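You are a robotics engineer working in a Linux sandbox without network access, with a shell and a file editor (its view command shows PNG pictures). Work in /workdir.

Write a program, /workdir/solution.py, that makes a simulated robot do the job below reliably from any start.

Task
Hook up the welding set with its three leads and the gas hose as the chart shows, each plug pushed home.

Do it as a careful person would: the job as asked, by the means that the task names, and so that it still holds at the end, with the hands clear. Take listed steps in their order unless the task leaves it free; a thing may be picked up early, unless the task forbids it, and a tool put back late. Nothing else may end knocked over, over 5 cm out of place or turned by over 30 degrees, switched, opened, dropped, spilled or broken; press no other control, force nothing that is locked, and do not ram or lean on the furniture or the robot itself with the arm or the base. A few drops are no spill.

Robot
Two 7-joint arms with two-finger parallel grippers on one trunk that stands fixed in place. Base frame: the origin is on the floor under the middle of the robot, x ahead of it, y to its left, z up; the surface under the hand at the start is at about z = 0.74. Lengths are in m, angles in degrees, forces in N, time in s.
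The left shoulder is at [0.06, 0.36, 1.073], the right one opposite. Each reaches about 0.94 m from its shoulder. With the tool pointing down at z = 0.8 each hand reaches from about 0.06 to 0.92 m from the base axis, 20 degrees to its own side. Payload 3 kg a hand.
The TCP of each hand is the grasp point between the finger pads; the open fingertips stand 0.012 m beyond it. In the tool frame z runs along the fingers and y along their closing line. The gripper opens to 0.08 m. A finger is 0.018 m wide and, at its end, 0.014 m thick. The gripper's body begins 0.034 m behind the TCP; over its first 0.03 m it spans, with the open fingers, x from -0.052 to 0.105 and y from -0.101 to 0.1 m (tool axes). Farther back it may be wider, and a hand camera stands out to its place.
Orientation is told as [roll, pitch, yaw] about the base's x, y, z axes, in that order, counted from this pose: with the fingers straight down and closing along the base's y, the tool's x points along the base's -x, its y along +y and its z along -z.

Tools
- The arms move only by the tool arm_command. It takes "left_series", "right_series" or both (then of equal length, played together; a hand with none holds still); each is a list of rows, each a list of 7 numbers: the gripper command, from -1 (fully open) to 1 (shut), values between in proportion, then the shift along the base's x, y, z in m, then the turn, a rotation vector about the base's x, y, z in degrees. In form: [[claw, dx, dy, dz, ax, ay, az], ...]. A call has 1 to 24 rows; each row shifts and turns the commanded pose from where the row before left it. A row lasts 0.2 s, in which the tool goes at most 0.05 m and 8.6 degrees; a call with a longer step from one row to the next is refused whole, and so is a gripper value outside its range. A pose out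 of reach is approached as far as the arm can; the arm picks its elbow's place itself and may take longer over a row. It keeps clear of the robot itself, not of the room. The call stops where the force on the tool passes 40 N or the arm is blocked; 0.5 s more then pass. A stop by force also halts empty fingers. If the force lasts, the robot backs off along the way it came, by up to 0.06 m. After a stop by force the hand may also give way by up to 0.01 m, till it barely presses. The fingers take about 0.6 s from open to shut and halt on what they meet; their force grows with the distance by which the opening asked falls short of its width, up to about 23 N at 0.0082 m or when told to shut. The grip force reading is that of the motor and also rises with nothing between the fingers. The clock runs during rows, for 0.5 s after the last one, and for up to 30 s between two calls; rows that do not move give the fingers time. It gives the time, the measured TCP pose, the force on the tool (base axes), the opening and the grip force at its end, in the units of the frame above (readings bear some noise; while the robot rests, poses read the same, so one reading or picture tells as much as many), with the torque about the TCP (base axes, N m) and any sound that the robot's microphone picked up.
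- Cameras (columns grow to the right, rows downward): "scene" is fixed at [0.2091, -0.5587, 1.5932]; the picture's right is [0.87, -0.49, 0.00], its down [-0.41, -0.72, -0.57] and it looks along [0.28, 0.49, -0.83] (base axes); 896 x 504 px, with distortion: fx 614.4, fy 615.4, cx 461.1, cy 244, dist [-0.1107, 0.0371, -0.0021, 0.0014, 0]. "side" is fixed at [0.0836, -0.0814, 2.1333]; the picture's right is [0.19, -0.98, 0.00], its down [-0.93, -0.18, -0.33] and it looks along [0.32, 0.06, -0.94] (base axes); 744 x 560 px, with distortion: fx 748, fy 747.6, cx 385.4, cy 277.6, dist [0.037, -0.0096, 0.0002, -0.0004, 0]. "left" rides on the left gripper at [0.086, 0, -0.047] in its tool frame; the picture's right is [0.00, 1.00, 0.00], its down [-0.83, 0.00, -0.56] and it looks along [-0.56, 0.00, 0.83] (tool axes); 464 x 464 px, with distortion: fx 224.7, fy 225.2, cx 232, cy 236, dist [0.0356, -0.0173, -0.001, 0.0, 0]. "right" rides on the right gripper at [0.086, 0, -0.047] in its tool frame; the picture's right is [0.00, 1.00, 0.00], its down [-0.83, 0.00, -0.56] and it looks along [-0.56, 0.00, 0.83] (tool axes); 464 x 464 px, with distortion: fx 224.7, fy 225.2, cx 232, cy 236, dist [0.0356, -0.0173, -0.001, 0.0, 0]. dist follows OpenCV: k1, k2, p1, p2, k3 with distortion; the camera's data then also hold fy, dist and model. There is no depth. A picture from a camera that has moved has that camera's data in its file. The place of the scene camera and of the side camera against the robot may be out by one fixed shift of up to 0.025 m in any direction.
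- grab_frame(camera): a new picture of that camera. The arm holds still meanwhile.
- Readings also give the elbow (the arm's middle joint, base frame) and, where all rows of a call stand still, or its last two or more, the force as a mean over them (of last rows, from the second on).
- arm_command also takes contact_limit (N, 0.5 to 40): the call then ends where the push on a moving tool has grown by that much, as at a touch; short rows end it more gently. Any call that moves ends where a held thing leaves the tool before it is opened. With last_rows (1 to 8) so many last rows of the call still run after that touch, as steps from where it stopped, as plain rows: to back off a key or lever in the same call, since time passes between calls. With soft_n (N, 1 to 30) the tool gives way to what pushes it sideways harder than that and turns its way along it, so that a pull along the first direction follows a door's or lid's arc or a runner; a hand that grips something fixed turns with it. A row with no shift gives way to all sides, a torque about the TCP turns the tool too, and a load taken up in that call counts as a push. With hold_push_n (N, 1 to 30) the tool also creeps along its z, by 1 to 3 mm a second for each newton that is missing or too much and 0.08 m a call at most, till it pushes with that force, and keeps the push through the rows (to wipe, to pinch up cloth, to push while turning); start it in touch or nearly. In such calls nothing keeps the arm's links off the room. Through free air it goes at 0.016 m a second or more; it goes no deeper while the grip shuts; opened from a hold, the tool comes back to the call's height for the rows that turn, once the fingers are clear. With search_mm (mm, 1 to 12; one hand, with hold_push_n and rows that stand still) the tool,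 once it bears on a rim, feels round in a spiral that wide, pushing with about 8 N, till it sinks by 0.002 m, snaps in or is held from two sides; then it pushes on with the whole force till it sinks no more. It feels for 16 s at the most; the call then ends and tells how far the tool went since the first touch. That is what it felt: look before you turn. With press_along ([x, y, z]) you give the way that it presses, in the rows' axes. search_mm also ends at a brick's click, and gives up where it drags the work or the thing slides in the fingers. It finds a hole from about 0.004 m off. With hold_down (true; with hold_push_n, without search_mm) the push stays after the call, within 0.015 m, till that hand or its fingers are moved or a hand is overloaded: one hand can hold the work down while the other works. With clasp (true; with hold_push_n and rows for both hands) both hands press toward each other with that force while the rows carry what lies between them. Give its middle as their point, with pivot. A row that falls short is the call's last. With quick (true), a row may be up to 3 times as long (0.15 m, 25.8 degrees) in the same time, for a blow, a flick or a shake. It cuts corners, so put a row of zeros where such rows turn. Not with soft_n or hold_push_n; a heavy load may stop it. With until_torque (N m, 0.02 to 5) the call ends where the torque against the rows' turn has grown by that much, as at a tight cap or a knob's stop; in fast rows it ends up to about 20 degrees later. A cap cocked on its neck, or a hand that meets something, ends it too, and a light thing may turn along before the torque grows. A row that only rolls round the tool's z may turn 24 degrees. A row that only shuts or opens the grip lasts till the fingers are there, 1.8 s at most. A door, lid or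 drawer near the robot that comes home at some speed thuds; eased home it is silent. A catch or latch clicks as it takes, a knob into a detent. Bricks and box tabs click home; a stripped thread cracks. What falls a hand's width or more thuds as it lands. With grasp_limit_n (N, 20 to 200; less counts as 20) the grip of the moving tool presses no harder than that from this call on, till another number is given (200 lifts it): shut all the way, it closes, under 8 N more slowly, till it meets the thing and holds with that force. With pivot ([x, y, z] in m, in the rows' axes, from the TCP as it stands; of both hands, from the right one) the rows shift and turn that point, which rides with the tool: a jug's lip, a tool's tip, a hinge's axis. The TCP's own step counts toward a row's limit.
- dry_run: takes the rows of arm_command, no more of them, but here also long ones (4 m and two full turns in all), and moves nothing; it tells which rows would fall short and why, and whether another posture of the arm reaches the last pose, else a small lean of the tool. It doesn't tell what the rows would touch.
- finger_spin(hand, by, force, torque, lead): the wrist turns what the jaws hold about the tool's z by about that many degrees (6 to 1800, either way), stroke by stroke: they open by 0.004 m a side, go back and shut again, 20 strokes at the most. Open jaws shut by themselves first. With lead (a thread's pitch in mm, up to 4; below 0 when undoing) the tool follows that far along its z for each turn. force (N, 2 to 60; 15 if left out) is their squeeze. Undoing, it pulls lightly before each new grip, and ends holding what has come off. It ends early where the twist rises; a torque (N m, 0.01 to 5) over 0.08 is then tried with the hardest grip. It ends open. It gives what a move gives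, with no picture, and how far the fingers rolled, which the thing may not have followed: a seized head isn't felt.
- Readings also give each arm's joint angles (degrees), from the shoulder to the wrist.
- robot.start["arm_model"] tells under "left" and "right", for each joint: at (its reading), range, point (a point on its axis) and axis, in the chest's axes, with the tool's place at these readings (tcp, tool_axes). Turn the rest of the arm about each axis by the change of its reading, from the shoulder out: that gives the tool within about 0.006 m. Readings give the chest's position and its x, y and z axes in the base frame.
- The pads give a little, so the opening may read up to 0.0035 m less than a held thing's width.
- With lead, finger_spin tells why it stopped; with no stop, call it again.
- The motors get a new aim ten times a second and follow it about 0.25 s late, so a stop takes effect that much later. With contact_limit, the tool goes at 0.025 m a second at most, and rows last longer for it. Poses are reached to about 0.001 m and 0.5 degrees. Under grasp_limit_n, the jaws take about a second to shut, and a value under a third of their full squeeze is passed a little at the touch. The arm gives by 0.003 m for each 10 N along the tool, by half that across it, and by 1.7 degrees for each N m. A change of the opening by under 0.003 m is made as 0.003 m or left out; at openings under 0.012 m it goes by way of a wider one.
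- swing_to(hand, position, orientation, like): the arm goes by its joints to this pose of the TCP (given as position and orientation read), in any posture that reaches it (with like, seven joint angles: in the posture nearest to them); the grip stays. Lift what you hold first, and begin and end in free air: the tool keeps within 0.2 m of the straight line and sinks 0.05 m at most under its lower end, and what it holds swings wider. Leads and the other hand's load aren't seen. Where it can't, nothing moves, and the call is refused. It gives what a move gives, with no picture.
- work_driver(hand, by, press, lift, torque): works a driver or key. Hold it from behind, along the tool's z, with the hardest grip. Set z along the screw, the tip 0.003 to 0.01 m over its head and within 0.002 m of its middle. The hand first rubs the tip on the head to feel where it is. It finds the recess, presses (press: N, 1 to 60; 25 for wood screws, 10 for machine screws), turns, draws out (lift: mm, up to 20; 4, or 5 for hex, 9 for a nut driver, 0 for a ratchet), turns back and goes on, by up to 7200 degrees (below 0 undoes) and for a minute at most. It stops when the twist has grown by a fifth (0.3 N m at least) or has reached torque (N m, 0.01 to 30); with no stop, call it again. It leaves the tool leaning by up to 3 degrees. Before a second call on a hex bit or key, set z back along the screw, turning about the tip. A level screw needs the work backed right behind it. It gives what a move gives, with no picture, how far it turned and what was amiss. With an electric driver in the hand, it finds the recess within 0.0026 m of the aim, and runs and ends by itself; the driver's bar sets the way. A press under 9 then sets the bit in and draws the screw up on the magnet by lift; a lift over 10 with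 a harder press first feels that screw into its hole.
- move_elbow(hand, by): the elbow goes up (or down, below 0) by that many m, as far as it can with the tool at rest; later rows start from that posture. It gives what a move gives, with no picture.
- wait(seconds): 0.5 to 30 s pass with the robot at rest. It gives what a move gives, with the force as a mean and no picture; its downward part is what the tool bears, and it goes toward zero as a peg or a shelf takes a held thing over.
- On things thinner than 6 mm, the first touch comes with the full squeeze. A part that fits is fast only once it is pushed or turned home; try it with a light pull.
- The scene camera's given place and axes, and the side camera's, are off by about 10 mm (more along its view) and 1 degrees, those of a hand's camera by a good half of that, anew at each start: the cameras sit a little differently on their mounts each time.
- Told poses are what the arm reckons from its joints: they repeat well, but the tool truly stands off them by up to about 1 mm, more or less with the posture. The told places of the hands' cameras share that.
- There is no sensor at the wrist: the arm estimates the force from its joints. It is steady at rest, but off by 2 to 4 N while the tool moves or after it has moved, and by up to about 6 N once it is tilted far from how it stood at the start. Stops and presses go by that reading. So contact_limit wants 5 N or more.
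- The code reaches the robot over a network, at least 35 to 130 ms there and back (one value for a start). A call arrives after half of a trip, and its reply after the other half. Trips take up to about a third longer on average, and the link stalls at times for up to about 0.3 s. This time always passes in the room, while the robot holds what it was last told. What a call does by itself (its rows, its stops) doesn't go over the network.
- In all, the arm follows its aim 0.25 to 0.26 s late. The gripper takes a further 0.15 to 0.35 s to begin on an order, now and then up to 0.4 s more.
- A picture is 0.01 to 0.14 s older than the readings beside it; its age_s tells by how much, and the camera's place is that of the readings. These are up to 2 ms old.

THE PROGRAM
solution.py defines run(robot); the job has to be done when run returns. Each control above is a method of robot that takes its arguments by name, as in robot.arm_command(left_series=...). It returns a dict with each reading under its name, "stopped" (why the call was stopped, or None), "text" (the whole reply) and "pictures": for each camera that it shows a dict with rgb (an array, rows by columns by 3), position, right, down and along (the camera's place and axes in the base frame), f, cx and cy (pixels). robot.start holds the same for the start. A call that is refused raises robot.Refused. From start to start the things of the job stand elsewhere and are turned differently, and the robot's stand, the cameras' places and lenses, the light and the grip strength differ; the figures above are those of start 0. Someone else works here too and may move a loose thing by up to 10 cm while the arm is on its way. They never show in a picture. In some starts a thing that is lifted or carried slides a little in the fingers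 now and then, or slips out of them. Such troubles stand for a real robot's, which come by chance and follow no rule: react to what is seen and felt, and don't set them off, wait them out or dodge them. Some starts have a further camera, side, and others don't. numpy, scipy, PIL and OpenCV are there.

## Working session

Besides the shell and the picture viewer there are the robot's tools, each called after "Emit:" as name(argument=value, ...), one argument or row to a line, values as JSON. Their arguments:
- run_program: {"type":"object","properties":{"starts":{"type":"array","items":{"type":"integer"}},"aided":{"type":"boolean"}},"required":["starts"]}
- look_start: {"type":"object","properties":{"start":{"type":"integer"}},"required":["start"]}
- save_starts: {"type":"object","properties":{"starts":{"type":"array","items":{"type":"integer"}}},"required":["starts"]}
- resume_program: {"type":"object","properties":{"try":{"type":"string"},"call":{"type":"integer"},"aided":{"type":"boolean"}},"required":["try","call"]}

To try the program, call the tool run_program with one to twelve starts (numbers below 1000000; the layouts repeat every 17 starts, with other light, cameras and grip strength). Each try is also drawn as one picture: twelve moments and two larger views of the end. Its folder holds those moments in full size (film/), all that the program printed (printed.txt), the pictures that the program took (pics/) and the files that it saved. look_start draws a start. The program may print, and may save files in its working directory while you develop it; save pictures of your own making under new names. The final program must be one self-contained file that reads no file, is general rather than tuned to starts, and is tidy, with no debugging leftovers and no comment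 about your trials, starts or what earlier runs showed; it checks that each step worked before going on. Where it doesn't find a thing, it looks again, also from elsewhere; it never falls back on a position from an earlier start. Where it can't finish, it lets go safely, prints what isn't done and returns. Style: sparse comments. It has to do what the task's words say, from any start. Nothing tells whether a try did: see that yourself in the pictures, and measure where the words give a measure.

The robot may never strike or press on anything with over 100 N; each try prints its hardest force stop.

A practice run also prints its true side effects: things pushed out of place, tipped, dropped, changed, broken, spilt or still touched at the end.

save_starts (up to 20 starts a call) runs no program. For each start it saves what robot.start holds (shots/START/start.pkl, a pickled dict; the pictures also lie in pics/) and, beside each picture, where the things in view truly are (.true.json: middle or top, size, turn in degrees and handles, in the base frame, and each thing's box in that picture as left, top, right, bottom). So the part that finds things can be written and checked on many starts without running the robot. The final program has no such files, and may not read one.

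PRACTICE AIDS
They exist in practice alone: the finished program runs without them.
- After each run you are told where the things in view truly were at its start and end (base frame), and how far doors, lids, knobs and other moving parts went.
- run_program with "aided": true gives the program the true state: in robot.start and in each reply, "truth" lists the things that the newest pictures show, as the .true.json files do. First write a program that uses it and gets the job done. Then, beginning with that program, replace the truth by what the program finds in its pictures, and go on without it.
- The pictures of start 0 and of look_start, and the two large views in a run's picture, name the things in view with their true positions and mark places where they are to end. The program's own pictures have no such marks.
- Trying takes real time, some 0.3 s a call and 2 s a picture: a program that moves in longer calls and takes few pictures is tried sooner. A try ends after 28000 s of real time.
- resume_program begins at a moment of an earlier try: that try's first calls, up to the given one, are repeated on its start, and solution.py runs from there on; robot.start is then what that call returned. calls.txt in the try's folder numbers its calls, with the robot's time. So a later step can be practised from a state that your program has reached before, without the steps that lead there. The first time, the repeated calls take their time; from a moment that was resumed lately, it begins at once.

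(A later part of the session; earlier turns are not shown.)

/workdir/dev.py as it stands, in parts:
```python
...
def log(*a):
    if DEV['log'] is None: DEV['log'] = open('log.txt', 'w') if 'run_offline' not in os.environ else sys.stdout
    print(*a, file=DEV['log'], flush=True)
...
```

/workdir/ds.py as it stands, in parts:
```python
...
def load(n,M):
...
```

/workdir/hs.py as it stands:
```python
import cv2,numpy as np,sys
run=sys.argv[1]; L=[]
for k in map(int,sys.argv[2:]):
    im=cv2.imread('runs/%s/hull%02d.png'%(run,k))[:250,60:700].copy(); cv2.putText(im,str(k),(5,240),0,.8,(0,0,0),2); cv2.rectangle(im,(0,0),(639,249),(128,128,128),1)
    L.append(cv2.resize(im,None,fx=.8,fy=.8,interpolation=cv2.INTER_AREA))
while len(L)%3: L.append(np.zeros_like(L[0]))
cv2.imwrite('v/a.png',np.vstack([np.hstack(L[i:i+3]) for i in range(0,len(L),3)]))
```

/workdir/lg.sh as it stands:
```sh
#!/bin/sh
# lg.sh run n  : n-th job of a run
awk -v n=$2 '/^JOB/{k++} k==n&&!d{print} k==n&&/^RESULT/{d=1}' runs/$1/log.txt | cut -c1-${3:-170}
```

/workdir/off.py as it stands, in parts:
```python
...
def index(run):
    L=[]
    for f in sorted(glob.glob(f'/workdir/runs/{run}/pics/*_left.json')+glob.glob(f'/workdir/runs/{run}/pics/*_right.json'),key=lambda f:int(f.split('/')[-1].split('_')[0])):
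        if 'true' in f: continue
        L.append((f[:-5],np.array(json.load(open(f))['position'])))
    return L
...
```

View /workdir/v/a.png

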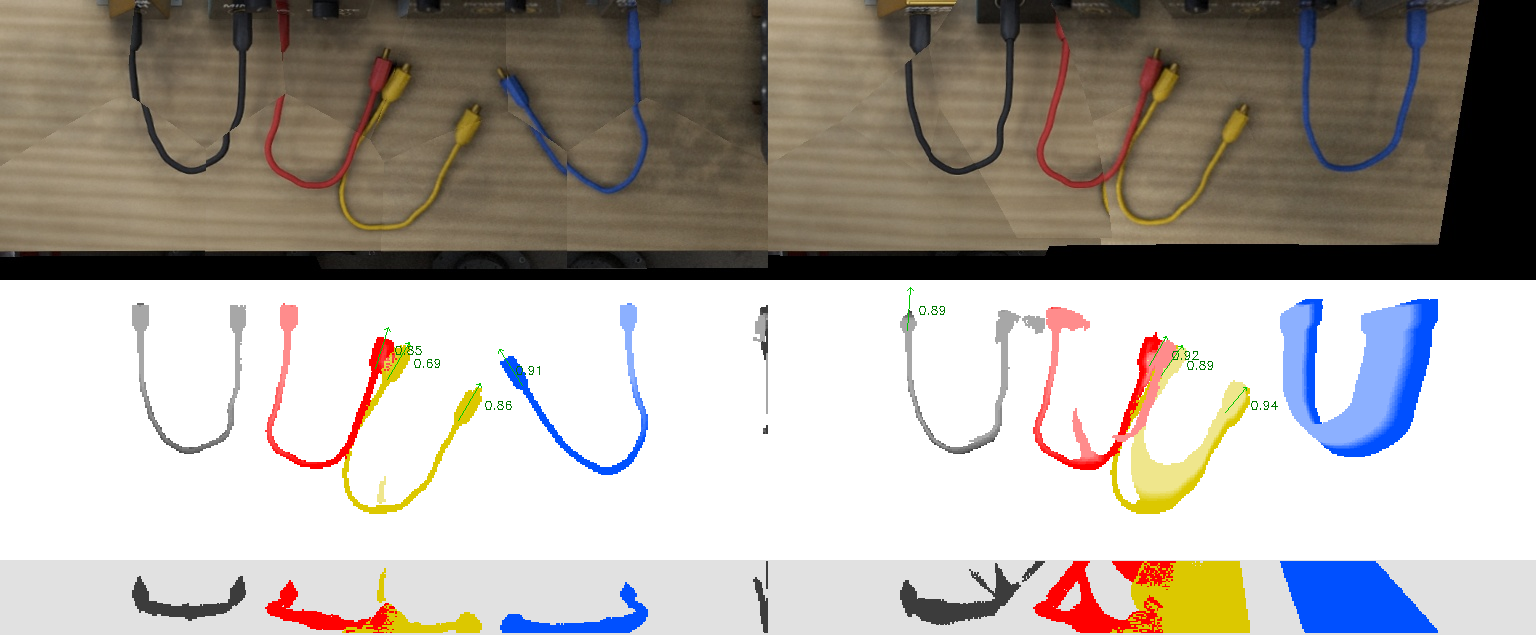

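```bash
cd /workdir && for d in runs/02[789]*; do echo $d X=$(python3 -c "
import pickle;d=pickle.load(open('$d/scan00.pkl','rb'));print(d['sockets'].mean(0).round(3))") stretched $(grep -c "^     t.*stretched" $d/log.txt) blocked $(grep -c "was blocked" $d/log.txt) short $(grep -c "^     t.*short" $d/log.txt) scans $(grep -c ^SCAN $d/log.txt) $(grep -o "heard: [^s][a-z]*" $d/log.txt | sort | uniq -c | tr -d '\n'); done; cat src/d_kin.py
```

```text
runs/027_start12 X=[0.525 0.101 0.79 ] stretched 0 blocked 0 short 1 scans 12
runs/027_start14 X=[0.675 0.05 0.79 ] stretched 11 blocked 2 short 22 scans 11
runs/027_start8 X=[ 0.675 -0. 0.791] stretched 0 blocked 0 short 2 scans 10
runs/027_start9 X=[ 0.725 -0.05 0.791] stretched 26 blocked 0 short 26 scans 13
runs/028_start0 X=[ 0.575 -0.05 0.79 ] stretched 0 blocked 0 short 1 scans 11
runs/028_start13 X=[0.575 0.1 0.791] stretched 0 blocked 0 short 8 scans 11
runs/028_start15 X=[ 0.575 -0.05 0.791] stretched 0 blocked 0 short 3 scans 11
runs/028_start16 X=[ 0.675 -0.05 0.79 ] stretched 17 blocked 0 short 19 scans 17
runs/028_start6 X=[ 0.674 -0. 0.791] stretched 0 blocked 0 short 2 scans 10
runs/028_start7 X=[ 0.624 -0.049 0.79 ] stretched 0 blocked 0 short 1 scans 9
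runs/029_start18 X=[0.675 0. 0.791] stretched 0 blocked 0 short 2 scans 11
runs/029_start19 X=[ 0.575 -0.05 0.791] stretched 0 blocked 0 short 9 scans 22 1 heard: thud
runs/029_start20 X=[ 0.625 -0. 0.791] stretched 0 blocked 0 short 0 scans 14
runs/029_start21 X=[ 0.575 -0.05 0.79 ] stretched 0 blocked 0 short 4 scans 11
runs/029_start22 X=[0.675 0.1 0.791] stretched 17 blocked 3 short 35 scans 17 1 heard: pop
runs/029_start28 X=[ 0.525 -0.05 0.791] stretched 0 blocked 0 short 0 scans 12
runs/029_start29 X=[0.524 0.1 0.79 ] stretched 0 blocked 0 short 1 scans 12
runs/029_start33 X=[ 0.675 -0.05 0.791] stretched 25 blocked 0 short 26 scans 25


# Arm kinematics

class Chain:
    def __init__(self, model, chest_place, chest_axes):
        chest_axes = np.array(chest_axes, float).T
        self.at = np.radians(model["at"])
        self.low, self.high = np.radians(model["range"]).T
        self.points = np.array(model["point"]) @ chest_axes.T + chest_place
        self.pins = np.array([unit(axis) for axis in model["axis"]]) @ chest_axes.T
        self.tcp = chest_axes @ model["tcp"] + chest_place
        self.tool = chest_axes @ np.array(model["tool_axes"]).T

    def forward(self, joints):
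        spin, shift, points, pins = np.eye(3), np.zeros(3), [], []
        steps = Rotation.from_rotvec(self.pins * (joints - self.at)[:, None]).as_matrix()
        for point, pin, step in zip(self.points, self.pins, steps):
            points.append(spin @ point + shift)
            pins.append(spin @ pin)
            shift = shift + spin @ (point - step @ point)
            spin = spin @ step
        return spin @ self.tcp + shift, spin @ self.tool, np.array(points), np.array(pins)

    def solve(self, place, axes, seed, margin=0.05):
        """Joint angles near seed that reach the pose inside their ranges, or None."""
        joints = np.array(seed, float)
        low, high = self.low + margin, self.high - margin
        for _ in range(60):
            tcp, tool, points, pins = self.forward(joints)
            error = np.r_[place - tcp, 0.3 * Rotation.from_matrix(axes @ tool.T).as_rotvec()]
            if np.linalg.norm(error) < 0.001:
                return joints
            jacobian = np.c_[np.cross(pins, tcp - points), 0.3 * pins].T
            for _ in range(2):
                step = jacobian.T @ np.linalg.solve(jacobian @ jacobian.T + 4e-4 * np.eye(6), error)
                jacobian = jacobian * ~(((joints <= low) & (step < 0)) | ((joints >= high) & (step > 0)))
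            joints = np.clip(joints + step * min(1.0, 0.35 / (np.abs(step).max() + 1e-9)), low, high)
        return None
```

```bash
cd /workdir && grep -h "^     t.*short" runs/02[789]*/log.txt | awk '{print}' | sed -E 's/.*(\[[-0-9. ]+\]) (\[[-0-9., ]+\]) F.*\[.(left|right) hand/\1 \2 \3/' | cut -c1-230 | grep -v "joint 4 at" | sed -E 's/out of reach, approached as far as the arm can//' | head -90
```

```text
[0.4229 0.333  0.9891] [-0.2, -17.9, -0.2] left : row 2 (row 2: joint 5, 6 at its end (1 is at the shoulder); short by 0.016 m and 2.0 degrees)']
[0.6951 0.4699 0.961 ] [-0.1, 25.1, -0.2] right : row 14 (row 14: the arm is stretched; short by 0.02 m and 1.0 degrees)']
[0.6955 0.4702 0.9603] [0.1, 25.1, 0.0] right : row 14 (row 14: the arm is stretched; short by 0.022 m and 1.0 degrees)']
[ 0.6082 -0.1328  0.9512] [-1.1, -27.9, 0.9] right : row 1 (row 1: joint 5, 6 at its end (1 is at the shoulder); short by 0.041 m and 3.0 degrees)']
[0.6947 0.4708 0.9595] [-0.1, 24.9, 0.2] right : row 14 (row 14: the arm is stretched; short by 0.021 m and 1.0 degrees)']
[0.6953 0.4696 0.9597] [0.4, 24.8, 0.2] right : row 14 (row 14: the arm is stretched; short by 0.02 m and 1.0 degrees)']
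[0.6104 0.3529 0.9351] [0.1, -28.4, 0.5] left : row 3 (row 3: joint 6, 7 at its end (1 is at the shoulder); short by 0.013 m and 1.0 degrees)']
[0.6022 0.3583 0.9399] [0.2, -28.1, 0.0] left : row 1 (row 1: joint 6, 7 at its end (1 is at the shoulder); short by 0.031 m and 3.0 degrees)']
[0.696  0.4699 0.9599] [-0.2, 25.1, -0.1] right : row 14 (row 14: the arm is stretched; short by 0.021 m and 1.0 degrees)']
[0.6957 0.4701 0.9605] [0.3, 25.2, 0.3] right : row 14 (row 14: the arm is stretched; short by 0.022 m and 1.0 degrees)']
[0.6953 0.4697 0.9596] [-0.2, 25.0, 0.0] right : row 14 (row 14: the arm is stretched; short by 0.021 m and 1.0 degrees)']
[0.6948 0.4698 0.9605] [0.2, 24.9, 0.2] right : row 14 (row 14: the arm is stretched; short by 0.02 m and 1.0 degrees)']
[0.6954 0.4696 0.9596] [0.1, 24.9, -0.2] right : row 14 (row 14: the arm is stretched; short by 0.021 m and 1.0 degrees)']
[0.6951 0.4692 0.9601] [-0.2, 24.8, -0.3] right : row 14 (row 14: the arm is stretched; short by 0.021 m and 1.0 degrees)']
[0.696  0.47   0.9593] [-0.1, 25.2, -0.2] right : row 14 (row 14: the arm is stretched; short by 0.02 m and 1.0 degrees)']
[0.5358 0.2533 0.9859] [-0.2, -22.5, 0.1] left : row 3 (row 3: joint 5, 6 at its end (1 is at the shoulder); short by 0.031 m and 3.0 degrees)']
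[ 0.5754 -0.2301  0.9751] [-0.3, -24.2, -0.4] right : row 2 (row 2: joint 5, 6 at its end (1 is at the shoulder); short by 0.021 m and 2.0 degrees)']
[0.7449 0.3711 0.9607] [0.3, 24.6, 0.5] right : row 13 (row 13: the arm is stretched; short by 0.029 m and 1.0 degrees)']
[0.7028 0.0143 0.9614] [-0.2, 20.5, -0.1] left : row 3 (row 3: the arm is stretched; short by 0.006 m and 0.0 degrees)']
[0.7448 0.3705 0.9612] [0.0, 24.8, 0.1] right : row 13 (row 13: the arm is stretched; short by 0.028 m and 1.0 degrees)']
[0.7034 0.0158 0.961 ] [-0.2, 20.6, 0.0] left : row 3 (row 3: the arm is stretched; short by 0.006 m and 0.0 degrees)']
[0.7455 0.3708 0.9606] [0.1, 24.9, 0.2] right : row 13 (row 13: the arm is stretched; short by 0.029 m and 1.0 degrees)']
[0.7026 0.0157 0.9611] [-0.1, 20.8, 0.1] left : row 3 (row 3: the arm is stretched; short by 0.006 m and 0.0 degrees)']
[0.7456 0.3705 0.9616] [0.0, 24.9, 0.3] right : row 13 (row 13: the arm is stretched; short by 0.028 m and 1.0 degrees)']
[0.7028 0.0162 0.96  ] [0.0, 20.8, -0.1] left : row 3 (row 3: the arm is stretched; short by 0.006 m and 0.0 degrees)']
[0.745  0.3708 0.9609] [0.0, 24.9, 0.1] right : row 13 (row 13: the arm is stretched; short by 0.029 m and 1.0 degrees)']
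[0.7026 0.0153 0.961 ] [0.1, 20.6, -0.2] left : row 3 (row 3: the arm is stretched; short by 0.006 m and 0.0 degrees)']
[0.7458 0.3698 0.9609] [0.2, 25.0, 0.3] right : row 13 (row 13: the arm is stretched; short by 0.028 m and 1.0 degrees)']
[0.7028 0.0158 0.9609] [-0.1, 20.7, -0.1] left : row 3 (row 3: the arm is stretched; short by 0.006 m and 0.0 degrees)']
[0.7453 0.3705 0.9609] [-0.2, 24.9, -0.2] right : row 13 (row 13: the arm is stretched; short by 0.029 m and 1.0 degrees)']
[0.7017 0.0156 0.9602] [0.0, 20.9, 0.1] left : row 3 (row 3: the arm is stretched; short by 0.007 m and 1.0 degrees)']
[0.7446 0.3699 0.961 ] [0.3, 24.7, 0.1] right : row 13 (row 13: the arm is stretched; short by 0.03 m and 1.0 degrees)']
[0.7031 0.0152 0.9614] [0.0, 20.6, 0.1] left : row 3 (row 3: the arm is stretched; short by 0.006 m and 0.0 degrees)']
[0.7447 0.3703 0.9611] [0.2, 25.0, 0.4] right : row 13 (row 13: the arm is stretched; short by 0.028 m and 1.0 degrees)']
[0.7027 0.0155 0.9612] [0.1, 20.5, 0.2] left : row 3 (row 3: the arm is stretched; short by 0.006 m and 0.0 degrees)']
[0.7454 0.3713 0.9612] [0.2, 25.0, 0.2] right : row 13 (row 13: the arm is stretched; short by 0.028 m and 1.0 degrees)']
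[0.7032 0.016  0.9612] [0.1, 20.6, 0.2] left : row 3 (row 3: the arm is stretched; short by 0.006 m and 0.0 degrees)']
[0.7449 0.3708 0.961 ] [-0.2, 24.9, -0.1] right : row 13 (row 13: the arm is stretched; short by 0.028 m and 1.0 degrees)']
[0.702  0.0154 0.9606] [-0.1, 20.8, -0.2] left : row 3 (row 3: the arm is stretched; short by 0.006 m and 0.0 degrees)']
[0.7441 0.3699 0.9611] [-0.1, 24.8, -0.2] right : row 13 (row 13: the arm is stretched; short by 0.028 m and 1.0 degrees)']
[0.7027 0.0159 0.9616] [0.1, 20.5, 0.0] left : row 3 (row 3: the arm is stretched; short by 0.006 m and 0.0 degrees)']
[0.7462 0.3704 0.9601] [0.0, 24.8, 0.0] right : row 13 (row 13: the arm is stretched; short by 0.028 m and 1.0 degrees)']
[0.7026 0.0147 0.9597] [-0.2, 20.9, 0.2] left : row 3 (row 3: the arm is stretched; short by 0.006 m and 0.0 degrees)']
[0.4556 0.2253 0.9907] [0.1, -21.0, 0.0] left : row 3 (row 3: joint 5, 6 at its end (1 is at the shoulder); short by 0.02 m and 1.0 degrees)']
[0.4838 0.1627 0.7603] [0.4, -27.9, -28.9] left : row 6 (row 6: joint 6 at its end (1 is at the shoulder); short by 0.003 m and 0.0 degrees)']
[0.5123 0.2818 0.8027] [0.0, -28.0, -3.8] left : row 11 (row 11: joint 1, 6 at its end (1 is at the shoulder); short by 0.003 m and 4.0 degrees)']
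[0.531  0.2834 0.7989] [-0.3, -27.5, 0.0] left : row 1, 2, 3 (row 1: joint 1, 6 at its end (1 is at the shoulder); short by 0.0 m and 0.0 degrees)']
[0.532  0.2842 0.7994] [-0.3, -27.5, 0.0] left : row 1 (row 1: joint 1, 6 at its end (1 is at the shoulder); short by 0.016 m and 1.0 degrees)']
[0.533  0.2847 0.786 ] [-0.6, -27.2, 0.1] left : row 4 (row 4: joint 1, 6 at its end (1 is at the shoulder); short by 0.007 m and 1.0 degrees)']
[0.4609 0.3498 0.9916] [-0.3, -19.4, 0.1] left : row 3 (row 3: joint 5, 6 at its end (1 is at the shoulder); short by 0.04 m and 4.0 degrees)']
[0.4634 0.3291 0.9862] [-0.1, -18.5, -0.1] left : row 2 (row 2: joint 5, 6 at its end (1 is at the shoulder); short by 0.022 m and 2.0 degrees)']
[0.4525 0.2521 0.9953] [0.0, -20.8, -0.2] left : row 3 (row 3: joint 5, 6 at its end (1 is at the shoulder); short by 0.022 m and 2.0 degrees)']
[ 0.492  -0.2943  0.7618] [-0.3, -27.7, -7.2] right : row 6 (row 6: joint 3, 6 at its end (1 is at the shoulder); short by 0.005 m and 1.0 degrees)']
[ 0.4747 -0.3043  0.995 ] [-0.2, -20.4, 0.2] right : row 3 (row 3: joint 5, 6 at its end (1 is at the shoulder); short by 0.038 m and 3.0 degrees)']
[ 0.3357 -0.1575  0.9657] [1.0, -15.0, 11.0] right : row 4 (row 4: joint 5, 6 at its end (1 is at the shoulder); short by 0.043 m and 2.0 degrees)']
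[ 0.6828 -0.0022  0.9602] [-0.1, 23.7, 0.1] left : row 4 (row 4: the arm is stretched; short by 0.015 m and 1.0 degrees)']
[ 0.6815 -0.0022  0.9599] [0.2, 23.8, 0.0] left : row 4 (row 4: the arm is stretched; short by 0.015 m and 1.0 degrees)']
[ 0.6827 -0.0033  0.9603] [-0.1, 23.5, -0.2] left : row 4 (row 4: the arm is stretched; short by 0.014 m and 1.0 degrees)']
[ 0.682  -0.0022  0.9605] [-0.2, 24.0, 0.1] left : row 4 (row 4: the arm is stretched; short by 0.015 m and 1.0 degrees)']
[ 0.6808 -0.0018  0.9605] [0.0, 23.6, 0.0] left : row 4 (row 4: the arm is stretched; short by 0.017 m and 1.0 degrees)']
[ 0.6818 -0.0024  0.961 ] [0.0, 23.8, -0.3] left : row 4 (row 4: the arm is stretched; short by 0.015 m and 1.0 degrees)']
[ 0.611  -0.3551  0.9348] [0.1, -28.0, 0.5] right : row 4 (row 4: joint 6, 7 at its end (1 is at the shoulder); short by 0.016 m and 0.0 degrees)']
[ 0.6025 -0.3604  0.9396] [0.1, -28.1, 0.5] right : row 1 (row 1: joint 6, 7 at its end (1 is at the shoulder); short by 0.031 m and 3.0 degrees)']
[ 0.6827 -0.0018  0.9595] [-0.2, 23.8, 0.0] left : row 4 (row 4: the arm is stretched; short by 0.015 m and 1.0 degrees)']
[ 0.6818 -0.0023  0.9604] [0.1, 23.8, 0.1] left : row 4 (row 4: the arm is stretched; short by 0.016 m and 1.0 degrees)']
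[ 0.6821 -0.0024  0.9601] [-0.1, 23.7, -0.4] left : row 4 (row 4: the arm is stretched; short by 0.015 m and 1.0 degrees)']
[ 0.6823 -0.0029  0.9598] [-0.2, 23.8, 0.1] left : row 4 (row 4: the arm is stretched; short by 0.016 m and 1.0 degrees)']
[ 0.6825 -0.0025  0.9601] [0.0, 23.6, 0.0] left : row 4 (row 4: the arm is stretched; short by 0.015 m and 1.0 degrees)']
[ 0.6819 -0.0029  0.9598] [-0.1, 23.7, -0.1] left : row 4 (row 4: the arm is stretched; short by 0.015 m and 1.0 degrees)']
[ 0.6824 -0.0018  0.9597] [-0.3, 24.0, 0.0] left : row 4 (row 4: the arm is stretched; short by 0.015 m and 1.0 degrees)']
[ 0.6826 -0.0022  0.9606] [-0.1, 23.7, -0.3] left : row 4 (row 4: the arm is stretched; short by 0.015 m and 1.0 degrees)']
[ 0.6819 -0.0024  0.9602] [-0.2, 23.6, -0.1] left : row 4 (row 4: the arm is stretched; short by 0.015 m and 1.0 degrees)']
[ 0.6814 -0.0026  0.9605] [-0.1, 23.9, -0.1] left : row 4 (row 4: the arm is stretched; short by 0.015 m and 1.0 degrees)']
[ 0.6828 -0.0021  0.9601] [0.1, 23.5, 0.1] left : row 4 (row 4: the arm is stretched; short by 0.014 m and 1.0 degrees)']
[0.5652 0.2391 0.9792] [-0.1, -23.7, -0.1] left : row 2 (row 2: joint 5, 6 at its end (1 is at the shoulder); short by 0.011 m and 1.0 degrees)']
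[ 0.6221 -0.303   0.886 ] [-1.4, -28.3, 0.7] right : row 1 (row 1: joint 1, 3 at its end (1 is at the shoulder); short by 0.019 m and 1.0 degrees)']
[0.5172 0.2053 0.9825] [0.5, -22.7, 0.1] left : row 3 (row 3: joint 5, 6 at its end (1 is at the shoulder); short by 0.044 m and 3.0 degrees)']
[ 0.5678 -0.2382  0.9798] [0.2, -24.0, -0.9] right : row 2 (row 2: joint 5, 6 at its end (1 is at the shoulder); short by 0.011 m and 1.0 degrees)']
[ 0.6156 -0.305   0.8894] [-0.7, -28.4, -0.1] right : row 1 (row 1: joint 1, 3 at its end (1 is at the shoulder); short by 0.01 m and 1.0 degrees)']
[ 0.4582 -0.3462  0.8147] [0.0, -27.9, -4.1] right : row 1 (row 1: joint 6 at its end (1 is at the shoulder); short by 0.013 m and 0.0 degrees)']
[ 0.4639 -0.3468  0.8063] [-0.1, -27.4, -4.0] right : row 3 (row 3: joint 6 at its end (1 is at the shoulder); short by 0.004 m and 0.0 degrees)']
[ 0.4685 -0.346   0.7998] [-0.3, -26.9, -3.9] right : row 3 (row 3: joint 6 at its end (1 is at the shoulder); short by 0.005 m and 0.0 degrees)']
[ 0.5179 -0.3555  0.9358] [0.5, -22.6, -0.5] right : row 4 (row 4: joint 6, 7 at its end (1 is at the shoulder); short by 0.019 m and 1.0 degrees)']
[ 0.5118 -0.3614  0.9404] [0.4, -22.6, 0.1] right : row 1 (row 1: joint 6, 7 at its end (1 is at the shoulder); short by 0.03 m and 3.0 degrees)']
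[0.4606 0.2247 0.9946] [-0.3, -21.4, 0.4] left : row 3 (row 3: joint 5, 6 at its end (1 is at the shoulder); short by 0.021 m and 2.0 degrees)']
[0.4883 0.1421 0.8341] [0.3, -39.8, -5.8] left : row 1 (row 1: joint 6 at its end (1 is at the shoulder); short by 0.014 m and 0.0 degrees)']
[0.494  0.1416 0.8285] [0.4, -39.8, -5.8] left : row 3 (row 3: joint 6 at its end (1 is at the shoulder); short by 0.006 m and 0.0 degrees)']
[0.4993 0.1402 0.8228] [0.4, -39.7, -5.9] left : row 3 (row 3: joint 6 at its end (1 is at the shoulder); short by 0.003 m and 0.0 degrees)']
[0.4692 0.2695 0.7891] [0.4, -27.8, 0.2] left : row 3 (row 3: joint 6 at its end (1 is at the shoulder); short by 0.011 m and 0.0 degrees)']
[0.4847 0.269  0.7679] [0.7, -26.9, -0.5] left : row 1 (row 1: joint 6 at its end (1 is at the shoulder); short by 0.006 m and 1.0 degrees)']
```

```bash
cd /workdir && for n in 5 7 8 9; do ./lg.sh 029_start19 $n 200; done; python3 hs.py 029_start19 4 5 6 7 8 9 10 11 12
```

```text
JOB left red [0.5014 0.0379 0.7507] y42 p0.0 q0.94->2 cost -0.59 tilt 28 b28 twist 0 w 0.040 rise 0.003
     t340.6 l [ 0.4584 -0.0024  0.8152] [-0.3, -28.3, 42.5] F [0.7, 1.6, -1.6] o 0.0399 0.2  
  close 0.73
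     t343.1 l [0.4711 0.012  0.7798] [0.1, -27.8, 42.4] F [1.4, 0.2, 1.5] o 0.0399 0.1  
     t345.0 l [0.4808 0.0183 0.758 ] [0.3, -27.9, 42.0] F [1.2, -2.3, 0.0] o 0.0399 0.0  
     t346.8 l [0.4808 0.0183 0.7579] [0.0, -28.2, 42.2] F [0.7, -0.6, -1.2] o 0.021 26.9  
     t352.1 l [0.5248 0.0692 0.7981] [0.2, -27.7, 0.1] F [1.0, -2.1, -0.9] o 0.021 26.4  
     t353.3 l [0.5285 0.0699 0.7989] [-0.1, -28.3, -0.1] F [-3.5, 0.1, -0.9] o 0.021 27.1  
     t370.2 l [0.529  0.0671 0.8038] [-0.1, -28.2, 0.0] F [-7.5, 1.3, -2.4] o 0.0208 27.4  ['the left tool went since the first touch: [0.0005, -0.0027, 0.0052]']
  found red left [-17.   -2.5   5.3]
     t374.3 l [0.4828 0.0189 0.8015] [-0.1, -28.1, 41.7] F [-0.8, 2.9, -1.8] o 0.0208 27.3  
     t376.8 l [0.4834 0.0188 0.7611] [-0.3, -28.0, 41.9] F [-1.3, 0.3, 1.2] o 0.0208 27.3  
     t378.4 l [0.4834 0.0188 0.7611] [-0.3, -28.0, 41.9] F [-0.5, 0.5, 1.5] o 0.0338 0.0  
     t382.7 l [0.4618 0.0005 0.8444] [-0.3, -28.0, 41.9] F [1.6, 1.7, -2.3] o 0.0338 0.1  
RESULT 2 False
JOB left black [0.4398 0.0424 0.7507] y-63 p0.0 q0.84->1 cost -0.60 tilt 28 b28 twist 0 w 0.040 rise 0.003
     t484.4 l [0.4134 0.0941 0.8151] [0.4, -28.1, -63.0] F [-0.1, -2.2, 0.7] o 0.0399 0.0  
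  close 0.61
     t486.8 l [0.4209 0.0777 0.779 ] [-0.1, -27.9, -62.7] F [1.8, 0.5, 0.7] o 0.0399 0.1  
     t488.5 l [0.4268 0.0673 0.7582] [-0.2, -27.9, -62.7] F [0.1, -0.6, -1.5] o 0.0399 0.0  
     t490.3 l [0.4268 0.0674 0.7582] [-0.2, -27.9, -62.7] F [0.1, -0.6, -1.6] o 0.0202 27.1  
     t497.6 l [0.5258 0.1326 0.7988] [0.0, -28.5, 0.1] F [-1.0, 0.8, -0.7] o 0.0202 27.1  
     t498.6 l [0.5291 0.1317 0.7995] [-0.2, -28.0, 0.1] F [1.2, 0.7, -1.8] o 0.0202 27.0  
     t515.6 l [0.5383 0.1331 0.7917] [1.0, -28.3, 0.0] F [-1.2, 0.0, -0.2] o 0.0195 26.9 stopped in row 3 (left hand): it sank and bears again, or is held from two sides; the commanded ['the left tool
  found black left [-7.6  0.9 -7.3]
     t516.5 l [0.5383 0.133  0.7917] [0.9, -28.3, 0.0] F [-0.8, -0.6, -0.2] o 0.0195 27.0  
  from behind
     t518.3 l [0.5383 0.1331 0.7917] [1.0, -28.3, 0.0] F [-0.7, -0.1, -0.3] o 0.0336 0.1  
     t520.4 l [0.5064 0.1323 0.797 ] [0.2, -28.0, 0.0] F [3.6, 1.4, -1.9] o 0.0336 0.1  
     t522.2 l [0.5064 0.1323 0.7969] [0.2, -28.0, 0.0] F [3.5, 1.3, -1.8] o 0.0092 0.0  
     t523.5 l [0.5132 0.133  0.796 ] [-0.3, -28.0, 0.2] F [-1.0, -0.2, 0.2] o 0.0092 0.4  
     t524.9 l [0.5142 0.1329 0.7964] [-0.2, -28.0, 0.3] F [-2.5, 0.9, 0.4] o 0.0095 0.5  
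     t526.2 l [0.5155 0.1327 0.7966] [-0.2, -27.9, 0.2] F [-7.7, 1.2, -0.3] o 0.0097 1.6  
     t527.6 l [0.5162 0.1324 0.7971] [-0.1, -27.9, 0.2] F [-12.0, 1.7, 2.1] o 0.0101 2.7  
     t528.9 l [0.5167 0.1325 0.7974] [-0.1, -27.8, 0.2] F [-16.7, 1.4, 3.2] o 0.0103 2.9  
     t530.3 l [0.5171 0.1326 0.7977] [-0.1, -27.6, 0.2] F [-21.8, 1.3, 2.8] o 0.0105 3.6  
     t532.2 l [0.5232 0.1326 0.8003] [-0.1, -27.7, -0.1] F [-14.4, 2.6, 9.3] o 0.0107 14.7  
     t534.6 l [0.5247 0.1325 0.8022] [-0.4, -28.0, 0.3] F [-3.0, -1.6, 2.4] o 0.0046 0.1 stopped in row 4 (left hand): the held thing left the tool; the commanded pose is now the measu 
     t536.1 l [0.5248 0.1322 0.802 ] [-0.4, -28.0, 0.3] F [-0.4, -0.6, 1.0] o 0.0336 0.0  
     t540.5 l [0.4967 0.1326 0.8847] [-0.4, -28.0, 0.2] F [-1.0, -0.8, -1.6] o 0.0336 0.1  
RESULT 1 False
JOB right SEAT 1 tilt 28 cost -1.00
     t573.6 r [0.4757 0.1327 0.8539] [0.3, -28.1, -0.2] F [0.6, -2.8, 0.4] o 0.0277 0.0  
     t576.0 r [0.4948 0.132  0.8182] [0.3, -28.1, -0.2] F [1.6, -1.3, 1.6] o 0.0277 0.2  
     t577.7 r [0.5067 0.132  0.7968] [-0.4, -27.7, 0.1] F [0.7, -2.2, 1.1] o 0.0277 0.0  
     t579.4 r [0.5065 0.1328 0.7968] [-0.4, -27.7, 0.1] F [1.3, -1.9, 0.7] o 0.0099 0.0  
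     t580.8 r [0.513  0.1317 0.7968] [-0.2, -28.1, 0.0] F [-0.7, -1.2, 0.8] o 0.0099 0.3  
     t582.1 r [0.5151 0.1329 0.7967] [-0.2, -28.1, 0.1] F [-2.4, -1.7, 0.3] o 0.0099 0.9  
     t583.5 r [0.5164 0.1335 0.7966] [-0.2, -28.1, 0.2] F [-4.4, -2.3, 0.6] o 0.0099 0.0  
     t584.8 r [0.5203 0.1325 0.797 ] [-0.2, -28.1, 0.1] F [-0.9, -0.9, 0.3] o 0.0099 0.9  
     t586.3 r [0.522  0.1325 0.7966] [-0.2, -28.1, 0.1] F [-2.0, -1.5, 0.4] o 0.0099 0.3  
     t587.6 r [0.5242 0.1323 0.7965] [-0.2, -28.1, 0.1] F [-2.5, -0.8, 1.4] o 0.0099 0.1  
     t588.9 r [0.5265 0.1324 0.7968] [-0.2, -28.1, 0.1] F [-2.7, -0.4, 1.6] o 0.0099 0.1  
     t590.3 r [0.5289 0.1325 0.7966] [-0.2, -28.1, 0.1] F [-1.1, -1.3, 2.4] o 0.0099 0.7  
     t591.6 r [0.5315 0.1325 0.7969] [-0.2, -28.1, 0.1] F [0.1, -0.4, 1.7] o 0.0099 0.7  
     t592.6 r [0.5316 0.1325 0.7966] [-0.2, -28.2, 0.0] F [3.0, -1.1, 2.0] o 0.0099 0.5  
     t594.5 r [0.531  0.132  0.7959] [-0.2, -28.2, 0.0] F [1.3, -1.7, 0.0] o 0.0338 0.0  
     t598.9 r [0.5027 0.1321 0.8789] [-0.2, -28.2, 0.0] F [0.3, -1.3, 0.6] o 0.0338 0.1  
RESULT 1 False
JOB right red [0.515  0.0311 0.7507] y41 p0.0 q0.90->2 cost -0.20 tilt 28 b28 twist 0 w 0.040 rise 0.003
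     t629.4 r [ 0.4707 -0.0064  0.8157] [0.3, -28.1, 40.5] F [0.3, -1.2, -0.2] o 0.0397 0.1  
  close 0.65
     t631.8 r [0.4851 0.0048 0.7794] [-0.2, -27.9, 40.7] F [0.7, 0.3, -0.6] o 0.0397 0.1  
     t633.6 r [0.4939 0.0131 0.7578] [0.2, -28.0, 40.9] F [-0.6, -1.4, 1.1] o 0.0397 0.1  
     t635.5 r [0.4939 0.013  0.7577] [0.2, -27.9, 40.9] F [-0.2, -1.5, 1.1] o 0.0208 26.5  
     t640.9 r [0.5261 0.0688 0.7978] [0.1, -28.1, 0.1] F [0.2, -3.1, -0.3] o 0.021 26.8  
     t641.8 r [0.5295 0.0697 0.7985] [0.1, -28.1, -0.1] F [1.3, -3.2, -0.1] o 0.021 27.5  
     t659.4 r [0.537  0.071  0.7931] [-2.3, -27.7, 0.4] F [-10.4, -6.7, -2.9] o 0.0204 26.8  ['the right tool went since the first touch: [0.0017, 0.0008, -0.0057]']
  found red right [-9.7  1.4 -5.2]
     t660.3 r [0.537  0.0708 0.793 ] [-2.2, -27.8, 0.6] F [-9.9, -4.5, -2.1] o 0.0204 26.5  
     t661.7 r [0.5371 0.0708 0.793 ] [-2.2, -27.8, 0.7] F [-15.2, -4.8, -1.4] o 0.0204 26.8  
     t663.0 r [0.5374 0.0708 0.7925] [-2.3, -27.8, 0.6] F [-20.2, -7.4, -1.2] o 0.0202 26.6  
     t664.2 r [0.5374 0.0707 0.7924] [-2.2, -27.8, 0.6] F [-10.1, -4.6, -2.0] o 0.0202 26.6  
  from behind
     t667.1 r [0.5375 0.0707 0.7918] [-2.3, -27.8, 0.9] F [0.9, -2.0, 0.8] o 0.0342 1.1  
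     t669.5 r [0.5103 0.0692 0.7983] [0.8, -28.3, -0.2] F [0.4, -2.5, 0.6] o 0.0342 1.4  
     t670.6 r [0.5064 0.0706 0.7968] [-0.4, -28.0, 0.1] F [0.4, -0.5, 0.6] o 0.0342 1.6  
     t673.0 r [0.5065 0.0696 0.7963] [-0.3, -27.9, 0.0] F [0.7, -2.7, -0.5] o 0.0197 26.0  
     t674.3 r [0.5134 0.0703 0.7964] [-0.3, -27.9, 0.0] F [0.9, -2.4, -0.1] o 0.0197 26.3  
     t675.7 r [0.5162 0.0701 0.7965] [-0.3, -27.9, 0.0] F [1.6, -2.2, 0.3] o 0.0197 25.7  
     t677.0 r [0.5177 0.0703 0.7962] [-0.3, -27.9, 0.0] F [0.9, -2.7, 0.7] o 0.0197 25.6  
     t678.4 r [0.5202 0.07   0.7968] [-0.3, -27.9, 0.0] F [1.0, -2.4, 0.6] o 0.0197 26.2  
     t679.7 r [0.5226 0.0698 0.7965] [-0.3, -27.9, 0.0] F [0.6, -1.8, -0.1] o 0.0197 25.8  
     t681.2 r [0.5251 0.0703 0.7965] [-0.3, -27.9, 0.0] F [1.1, -1.8, -0.8] o 0.0197 26.3  
     t682.5 r [0.5274 0.0701 0.7968] [-0.3, -27.9, 0.0] F [0.4, -2.6, -0.5] o 0.0197 25.6  
     t683.9 r [0.5298 0.0699 0.7964] [-0.3, -27.9, 0.0] F [0.5, -1.5, -1.0] o 0.0197 26.4  
     t685.2 r [0.5323 0.0698 0.7962] [-0.3, -27.9, 0.0] F [1.3, -2.2, -1.3] o 0.0197 25.8  
     t686.2 r [0.5323 0.0698 0.7962] [-0.3, -27.9, 0.0] F [1.5, -2.4, -1.2] o 0.0197 26.2  
     t687.9 r [0.5314 0.0696 0.7969] [0.3, -27.8, -0.2] F [0.9, -3.4, -1.4] o 0.034 0.8  
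     t692.3 r [0.5041 0.0697 0.8794] [0.3, -27.9, -0.2] F [1.1, -1.3, -1.0] o 0.0342 1.0  
     t695.9 r [0.4921 0.0695 0.9505] [-0.2, -28.0, 0.1] F [0.5, -1.6, 0.6] o 0.0798 0.1  ['heard: thud']
RESULT 2 False
```

View /workdir/v/a.png

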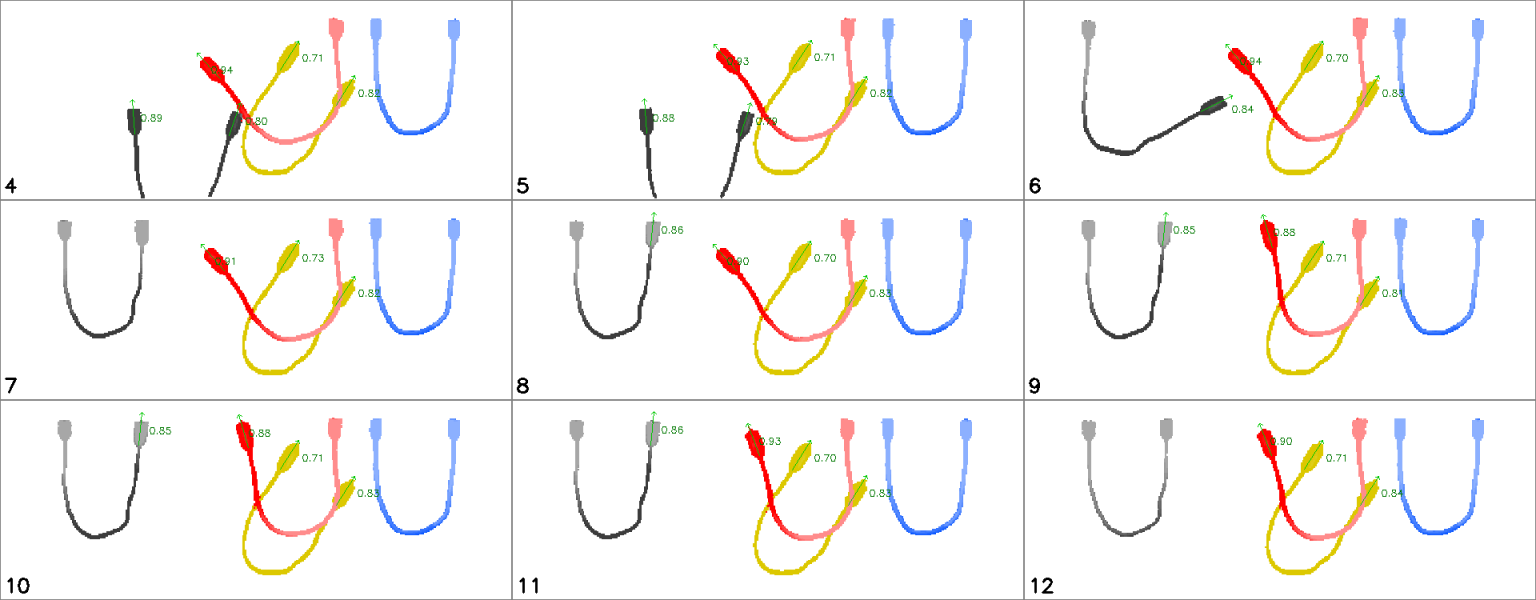

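```bash
cd /workdir && cat > st.py <<'E'
import re,sys,glob,collections
rows=[]
for d in sorted(sum([glob.glob('runs/%s*'%p) for p in sys.argv[1:]],[])):
    L=open(d+'/log.txt').read().split('\n')
    for i,l in enumerate(L):
        if l.startswith('  found'):
            res=next(x for x in L[i:] if x.startswith('RESULT')).split()[2]
            prev=L[i-1]; t1=float(re.search(r't([\d.]+)',prev).group(1)); t0=float(re.search(r't([\d.]+)',L[i-2]).group(1))
            m=re.search(r'hand\): ([^;]{0,40})',prev)
            rows.append((d[5:],l[8:],round(t1-t0,1),m.group(1) if m else None,res))
c=collections.Counter((r[3],r[4]) for r in rows)
for k,v in c.items(): print(v,k)
for r in rows:
    if r[4]=='False' or r[3] is None or r[2]>10: print(r)
E
python3 st.py 027 028 029; echo; grep -h "^     t" runs/02[789]*/log.txt | python3 -c "
import sys,re,collections
c=collections.Counter()
for l in sys.stdin:
    m=re.search(r' o ([\d.]+) ([\d.]+)',l); o,f=float(m.group(1)),float(m.group(2))
    if 0.027<o<0.07: c[min(round(f*5)/5,2)]+=1
print(sorted(c.items()))"
```

```text
123 ('it sank and bears again, or is held from', 'True')
21 (None, 'True')
14 (None, 'False')
2 ('it sank and bears again, or is held from', 'False')
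('027_start12', 'yellow left [-2.8 -0.4  1.5]', 11.7, 'it sank and bears again, or is held from', 'True')
('027_start14', 'blue right [-4.9 -1.8  0.3]', 10.2, 'it sank and bears again, or is held from', 'True')
('027_start14', 'black left [-4.1 -0.3  0.7]', 10.8, 'it sank and bears again, or is held from', 'True')
('027_start8', 'red right [-2.8  1.5 -0.7]', 18.4, None, 'True')
('027_start8', 'blue right [-2.3 -0.1  0.5]', 11.4, 'it sank and bears again, or is held from', 'True')
('027_start8', 'yellow left [-2.6 -0.1 -1.2]', 18.0, None, 'True')
('027_start9', 'blue right [-3.4 -0.5  2. ]', 18.1, None, 'True')
('027_start9', 'black left [-3.1  0.7 -0. ]', 18.0, None, 'True')
('027_start9', 'yellow right [-4.4 -1.4  1.7]', 17.6, None, 'True')
('028_start0', 'blue right [-4.5 -0.3  1.3]', 10.9, 'it sank and bears again, or is held from', 'True')
('028_start0', 'yellow right [-1.4 -0.1  2.5]', 17.9, None, 'False')
('028_start13', 'black left [-17.    0.8   0.6]', 12.6, None, 'False')
('028_start15', 'red left [-4.2 -1.9 -0.1]', 10.3, 'it sank and bears again, or is held from', 'True')
('028_start15', 'black left [-3.3 -1.6  0.2]', 10.1, 'it sank and bears again, or is held from', 'True')
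('028_start16', 'red left [-0.8 -1.  -2. ]', 17.0, 'it sank and bears again, or is held from', 'True')
('028_start16', 'yellow right [-12.1   0.7  -2. ]', 17.2, None, 'False')
('028_start16', 'yellow right [-3.   0.8  2.9]', 17.5, None, 'True')
('028_start6', 'red right [-4.3  1.2 -1.1]', 17.8, None, 'True')
('028_start6', 'red left [-3.9 -0.7 -2.2]', 17.6, None, 'True')
('028_start6', 'black left [-3.1 -0.3 -1. ]', 18.0, None, 'True')
('028_start6', 'blue right [-4.6  3.4  5.6]', 17.4, None, 'True')
('028_start6', 'black left [-12.3  -2.6  -4.4]', 17.4, None, 'False')
('028_start6', 'yellow left [-3.5  0.1 -0.2]', 17.6, None, 'True')
('028_start6', 'yellow right [-3.5  0.9 -1.6]', 17.6, None, 'True')
('028_start7', 'black left [-1.9 -1.2 -0.9]', 15.3, 'it sank and bears again, or is held from', 'True')
('028_start7', 'yellow right [-6.1  1.2  2.5]', 17.3, None, 'True')
('029_start18', 'red left [-2.6 -0.2 -2. ]', 18.0, None, 'True')
('029_start18', 'black left [-3.3  1.   0.2]', 10.5, 'it sank and bears again, or is held from', 'True')
('029_start18', 'yellow left [-1.  -0.9  2.2]', 18.0, None, 'True')
('029_start18', 'yellow right [-1.5 -1.  -2.2]', 17.5, None, 'True')
('029_start19', 'red left [-17.   -2.5   5.3]', 16.9, None, 'False')
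('029_start19', 'black left [-7.6  0.9 -7.3]', 17.0, 'it sank and bears again, or is held from', 'False')
('029_start19', 'red right [-9.7  1.4 -5.2]', 17.6, None, 'False')
('029_start19', 'red left [-10.3   1.8  -4. ]', 17.6, None, 'False')
('029_start19', 'black right [-3.9  2.1  1.3]', 17.7, 'it sank and bears again, or is held from', 'True')
('029_start19', 'red right [-10.5   0.   -4.9]', 17.3, None, 'False')
('029_start19', 'red left [-2.7 -0.6  0.3]', 11.3, 'it sank and bears again, or is held from', 'True')
('029_start19', 'yellow right [-12.7  -0.5  -5.5]', 16.9, None, 'False')
('029_start19', 'yellow left [-10.9   0.9  -4.8]', 17.2, None, 'False')
('029_start20', 'yellow left [-10.   -0.4   2.1]', 14.7, 'it sank and bears again, or is held from', 'False')
('029_start20', 'yellow right [-3.3 -0.9  3.2]', 17.4, None, 'True')
('029_start20', 'yellow right [-1.6 -1.4 -0.6]', 17.6, None, 'True')
('029_start21', 'blue left [-1.5 -0.4  0.5]', 13.1, 'it sank and bears again, or is held from', 'True')
('029_start21', 'black left [-4.6  0.5  0.1]', 10.5, 'it sank and bears again, or is held from', 'True')
('029_start21', 'yellow left [-3.8  0.1  2.7]', 18.0, None, 'True')
('029_start22', 'red left [-5.1 -1.  -0.9]', 11.0, 'it sank and bears again, or is held from', 'True')
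('029_start22', 'black left [-4.9 -0.7  1.3]', 18.0, None, 'True')
('029_start22', 'black left [-0.3 -0.4  0.2]', 16.7, 'it sank and bears again, or is held from', 'True')
('029_start28', 'red right [-10.2  -0.5  -2.8]', 17.6, None, 'False')
('029_start28', 'red left [-1.5 -1.2 -0. ]', 11.0, 'it sank and bears again, or is held from', 'True')
('029_start28', 'red left [-3.9 -0.1  0.3]', 10.5, 'it sank and bears again, or is held from', 'True')
('029_start29', 'blue right [-3.   0.3  0.3]', 11.6, 'it sank and bears again, or is held from', 'True')
('029_start29', 'yellow left [-3.1 -1.   0.8]', 10.3, 'it sank and bears again, or is held from', 'True')
('029_start33', 'red left [-4.1 -2.  -0.1]', 10.4, 'it sank and bears again, or is held from', 'True')
('029_start33', 'black left [-15.4   1.2  -4.1]', 17.0, None, 'False')
('029_start33', 'yellow right [-4.3 -2.   1.7]', 17.3, None, 'True')
('029_start33', 'yellow right [-7.7 -4.   2. ]', 17.4, None, 'False')
('029_start33', 'blue right [-3.6 -5.4  0.9]', 17.5, None, 'False')
('029_start33', 'yellow left [-2.5 -0.6  0.1]', 13.1, 'it sank and bears again, or is held from', 'True')

[(0.0, 933), (0.2, 53), (0.4, 2), (0.8, 1), (1.0, 1), (1.2, 1), (1.4, 1), (1.6, 1)]
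```

```bash
cd /workdir && cat > st2.py <<'E'
import re,sys,glob,collections
import numpy as np
c=collections.Counter()
for d in sorted(sum([glob.glob('runs/%s*'%p) for p in sys.argv[1:]],[])):
    T=open(d+'/log.txt').read()
    mx=collections.defaultdict(list)
    for j in T.split('\nJOB ')[1:]:
        j=j[:j.index('RESULT')+16] if 'RESULT' in j else j
        ok='True' in j[-16:]; snap='snap' in j; kind=j.split()[1]
        c[ok,snap]+=1
        F=[float(m) for m in re.findall(r' F \[([-\d.]+),',j)]
        if ok: mx[kind].append(int(-min(F)))
        if ok!=snap: print('  ',d[5:],j.split('\n')[0][:70],'ok',ok,'snap',snap,'maxF',-min(F))
    print(d[5:],dict(mx))
print(c)
E
python3 st2.py 027 028 029
```

```text
027_start12 {'blue': [23, 16], 'red': [15, 18], 'yellow': [25, 18], 'black': [10, 24]}
027_start14 {'blue': [11, 18], 'black': [7, 25], 'red': [15, 8], 'yellow': [32, 15]}
027_start8 {'black': [22, 21], 'red': [18, 11], 'yellow': [14, 25], 'blue': [19, 15]}
027_start9 {'red': [22, 15], 'blue': [19, 12], 'black': [18, 17], 'yellow': [17, 20]}
028_start0 {'red': [16, 20], 'black': [23, 15], 'blue': [23, 17], 'yellow': [26], 'SEAT': [19]}
028_start13 {'red': [12, 16], 'black': [17, 28], 'blue': [15, 17], 'yellow': [21, 15]}
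028_start15 {'blue': [17, 14], 'red': [14, 20], 'black': [23, 14], 'yellow': [14, 20]}
028_start16 {'red': [14, 1], 'black': [16, 20], 'yellow': [21, 19], 'blue': [20, 23]}
028_start6 {'red': [18, 16], 'black': [13, 16], 'blue': [15, 15], 'yellow': [23, 14]}
028_start7 {'red': [17, 11], 'blue': [18, 10], 'black': [15, 0], 'yellow': [15, 14]}
029_start18 {'red': [17, 18], 'blue': [12, 20], 'black': [24, 19], 'yellow': [13, 17]}
029_start19 {'blue': [14, 19], 'red': [25, 13], 'black': [15, 23], 'yellow': [20, 21]}
029_start20 {'red': [15, 16], 'black': [23, 11], 'blue': [15, 25], 'yellow': [20, 23]}
029_start21 {'red': [15, 22], 'blue': [1, 10], 'black': [14, 10], 'yellow': [20, 13]}
   029_start22 left SEAT 1 tilt 28 cost -1.00 ok True snap False maxF 36.1
   029_start22 left SEAT 2 tilt 28 cost -1.00 ok True snap False maxF 40.2
   029_start22 right SEAT 7 tilt 28 cost -1.00 ok True snap False maxF 36.1
   029_start22 right SEAT 6 tilt 28 cost -1.00 ok True snap False maxF 32.6
029_start22 {'red': [9, 18], 'black': [23, 10, 2], 'blue': [20, 18], 'SEAT': [36, 40, 36, 32], 'yellow': [24, 19]}
029_start28 {'black': [21, 17], 'blue': [17, 12], 'red': [9, 15], 'yellow': [23, 19]}
029_start29 {'blue': [14, 17], 'red': [22, 17], 'yellow': [25, 12], 'black': [13, 23]}
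029_start33 {'red': [15, 19], 'black': [14, 20], 'yellow': [20, 2], 'blue': [21, 19]}
Counter({(True, True): 145, (False, False): 71, (True, False): 4})
```

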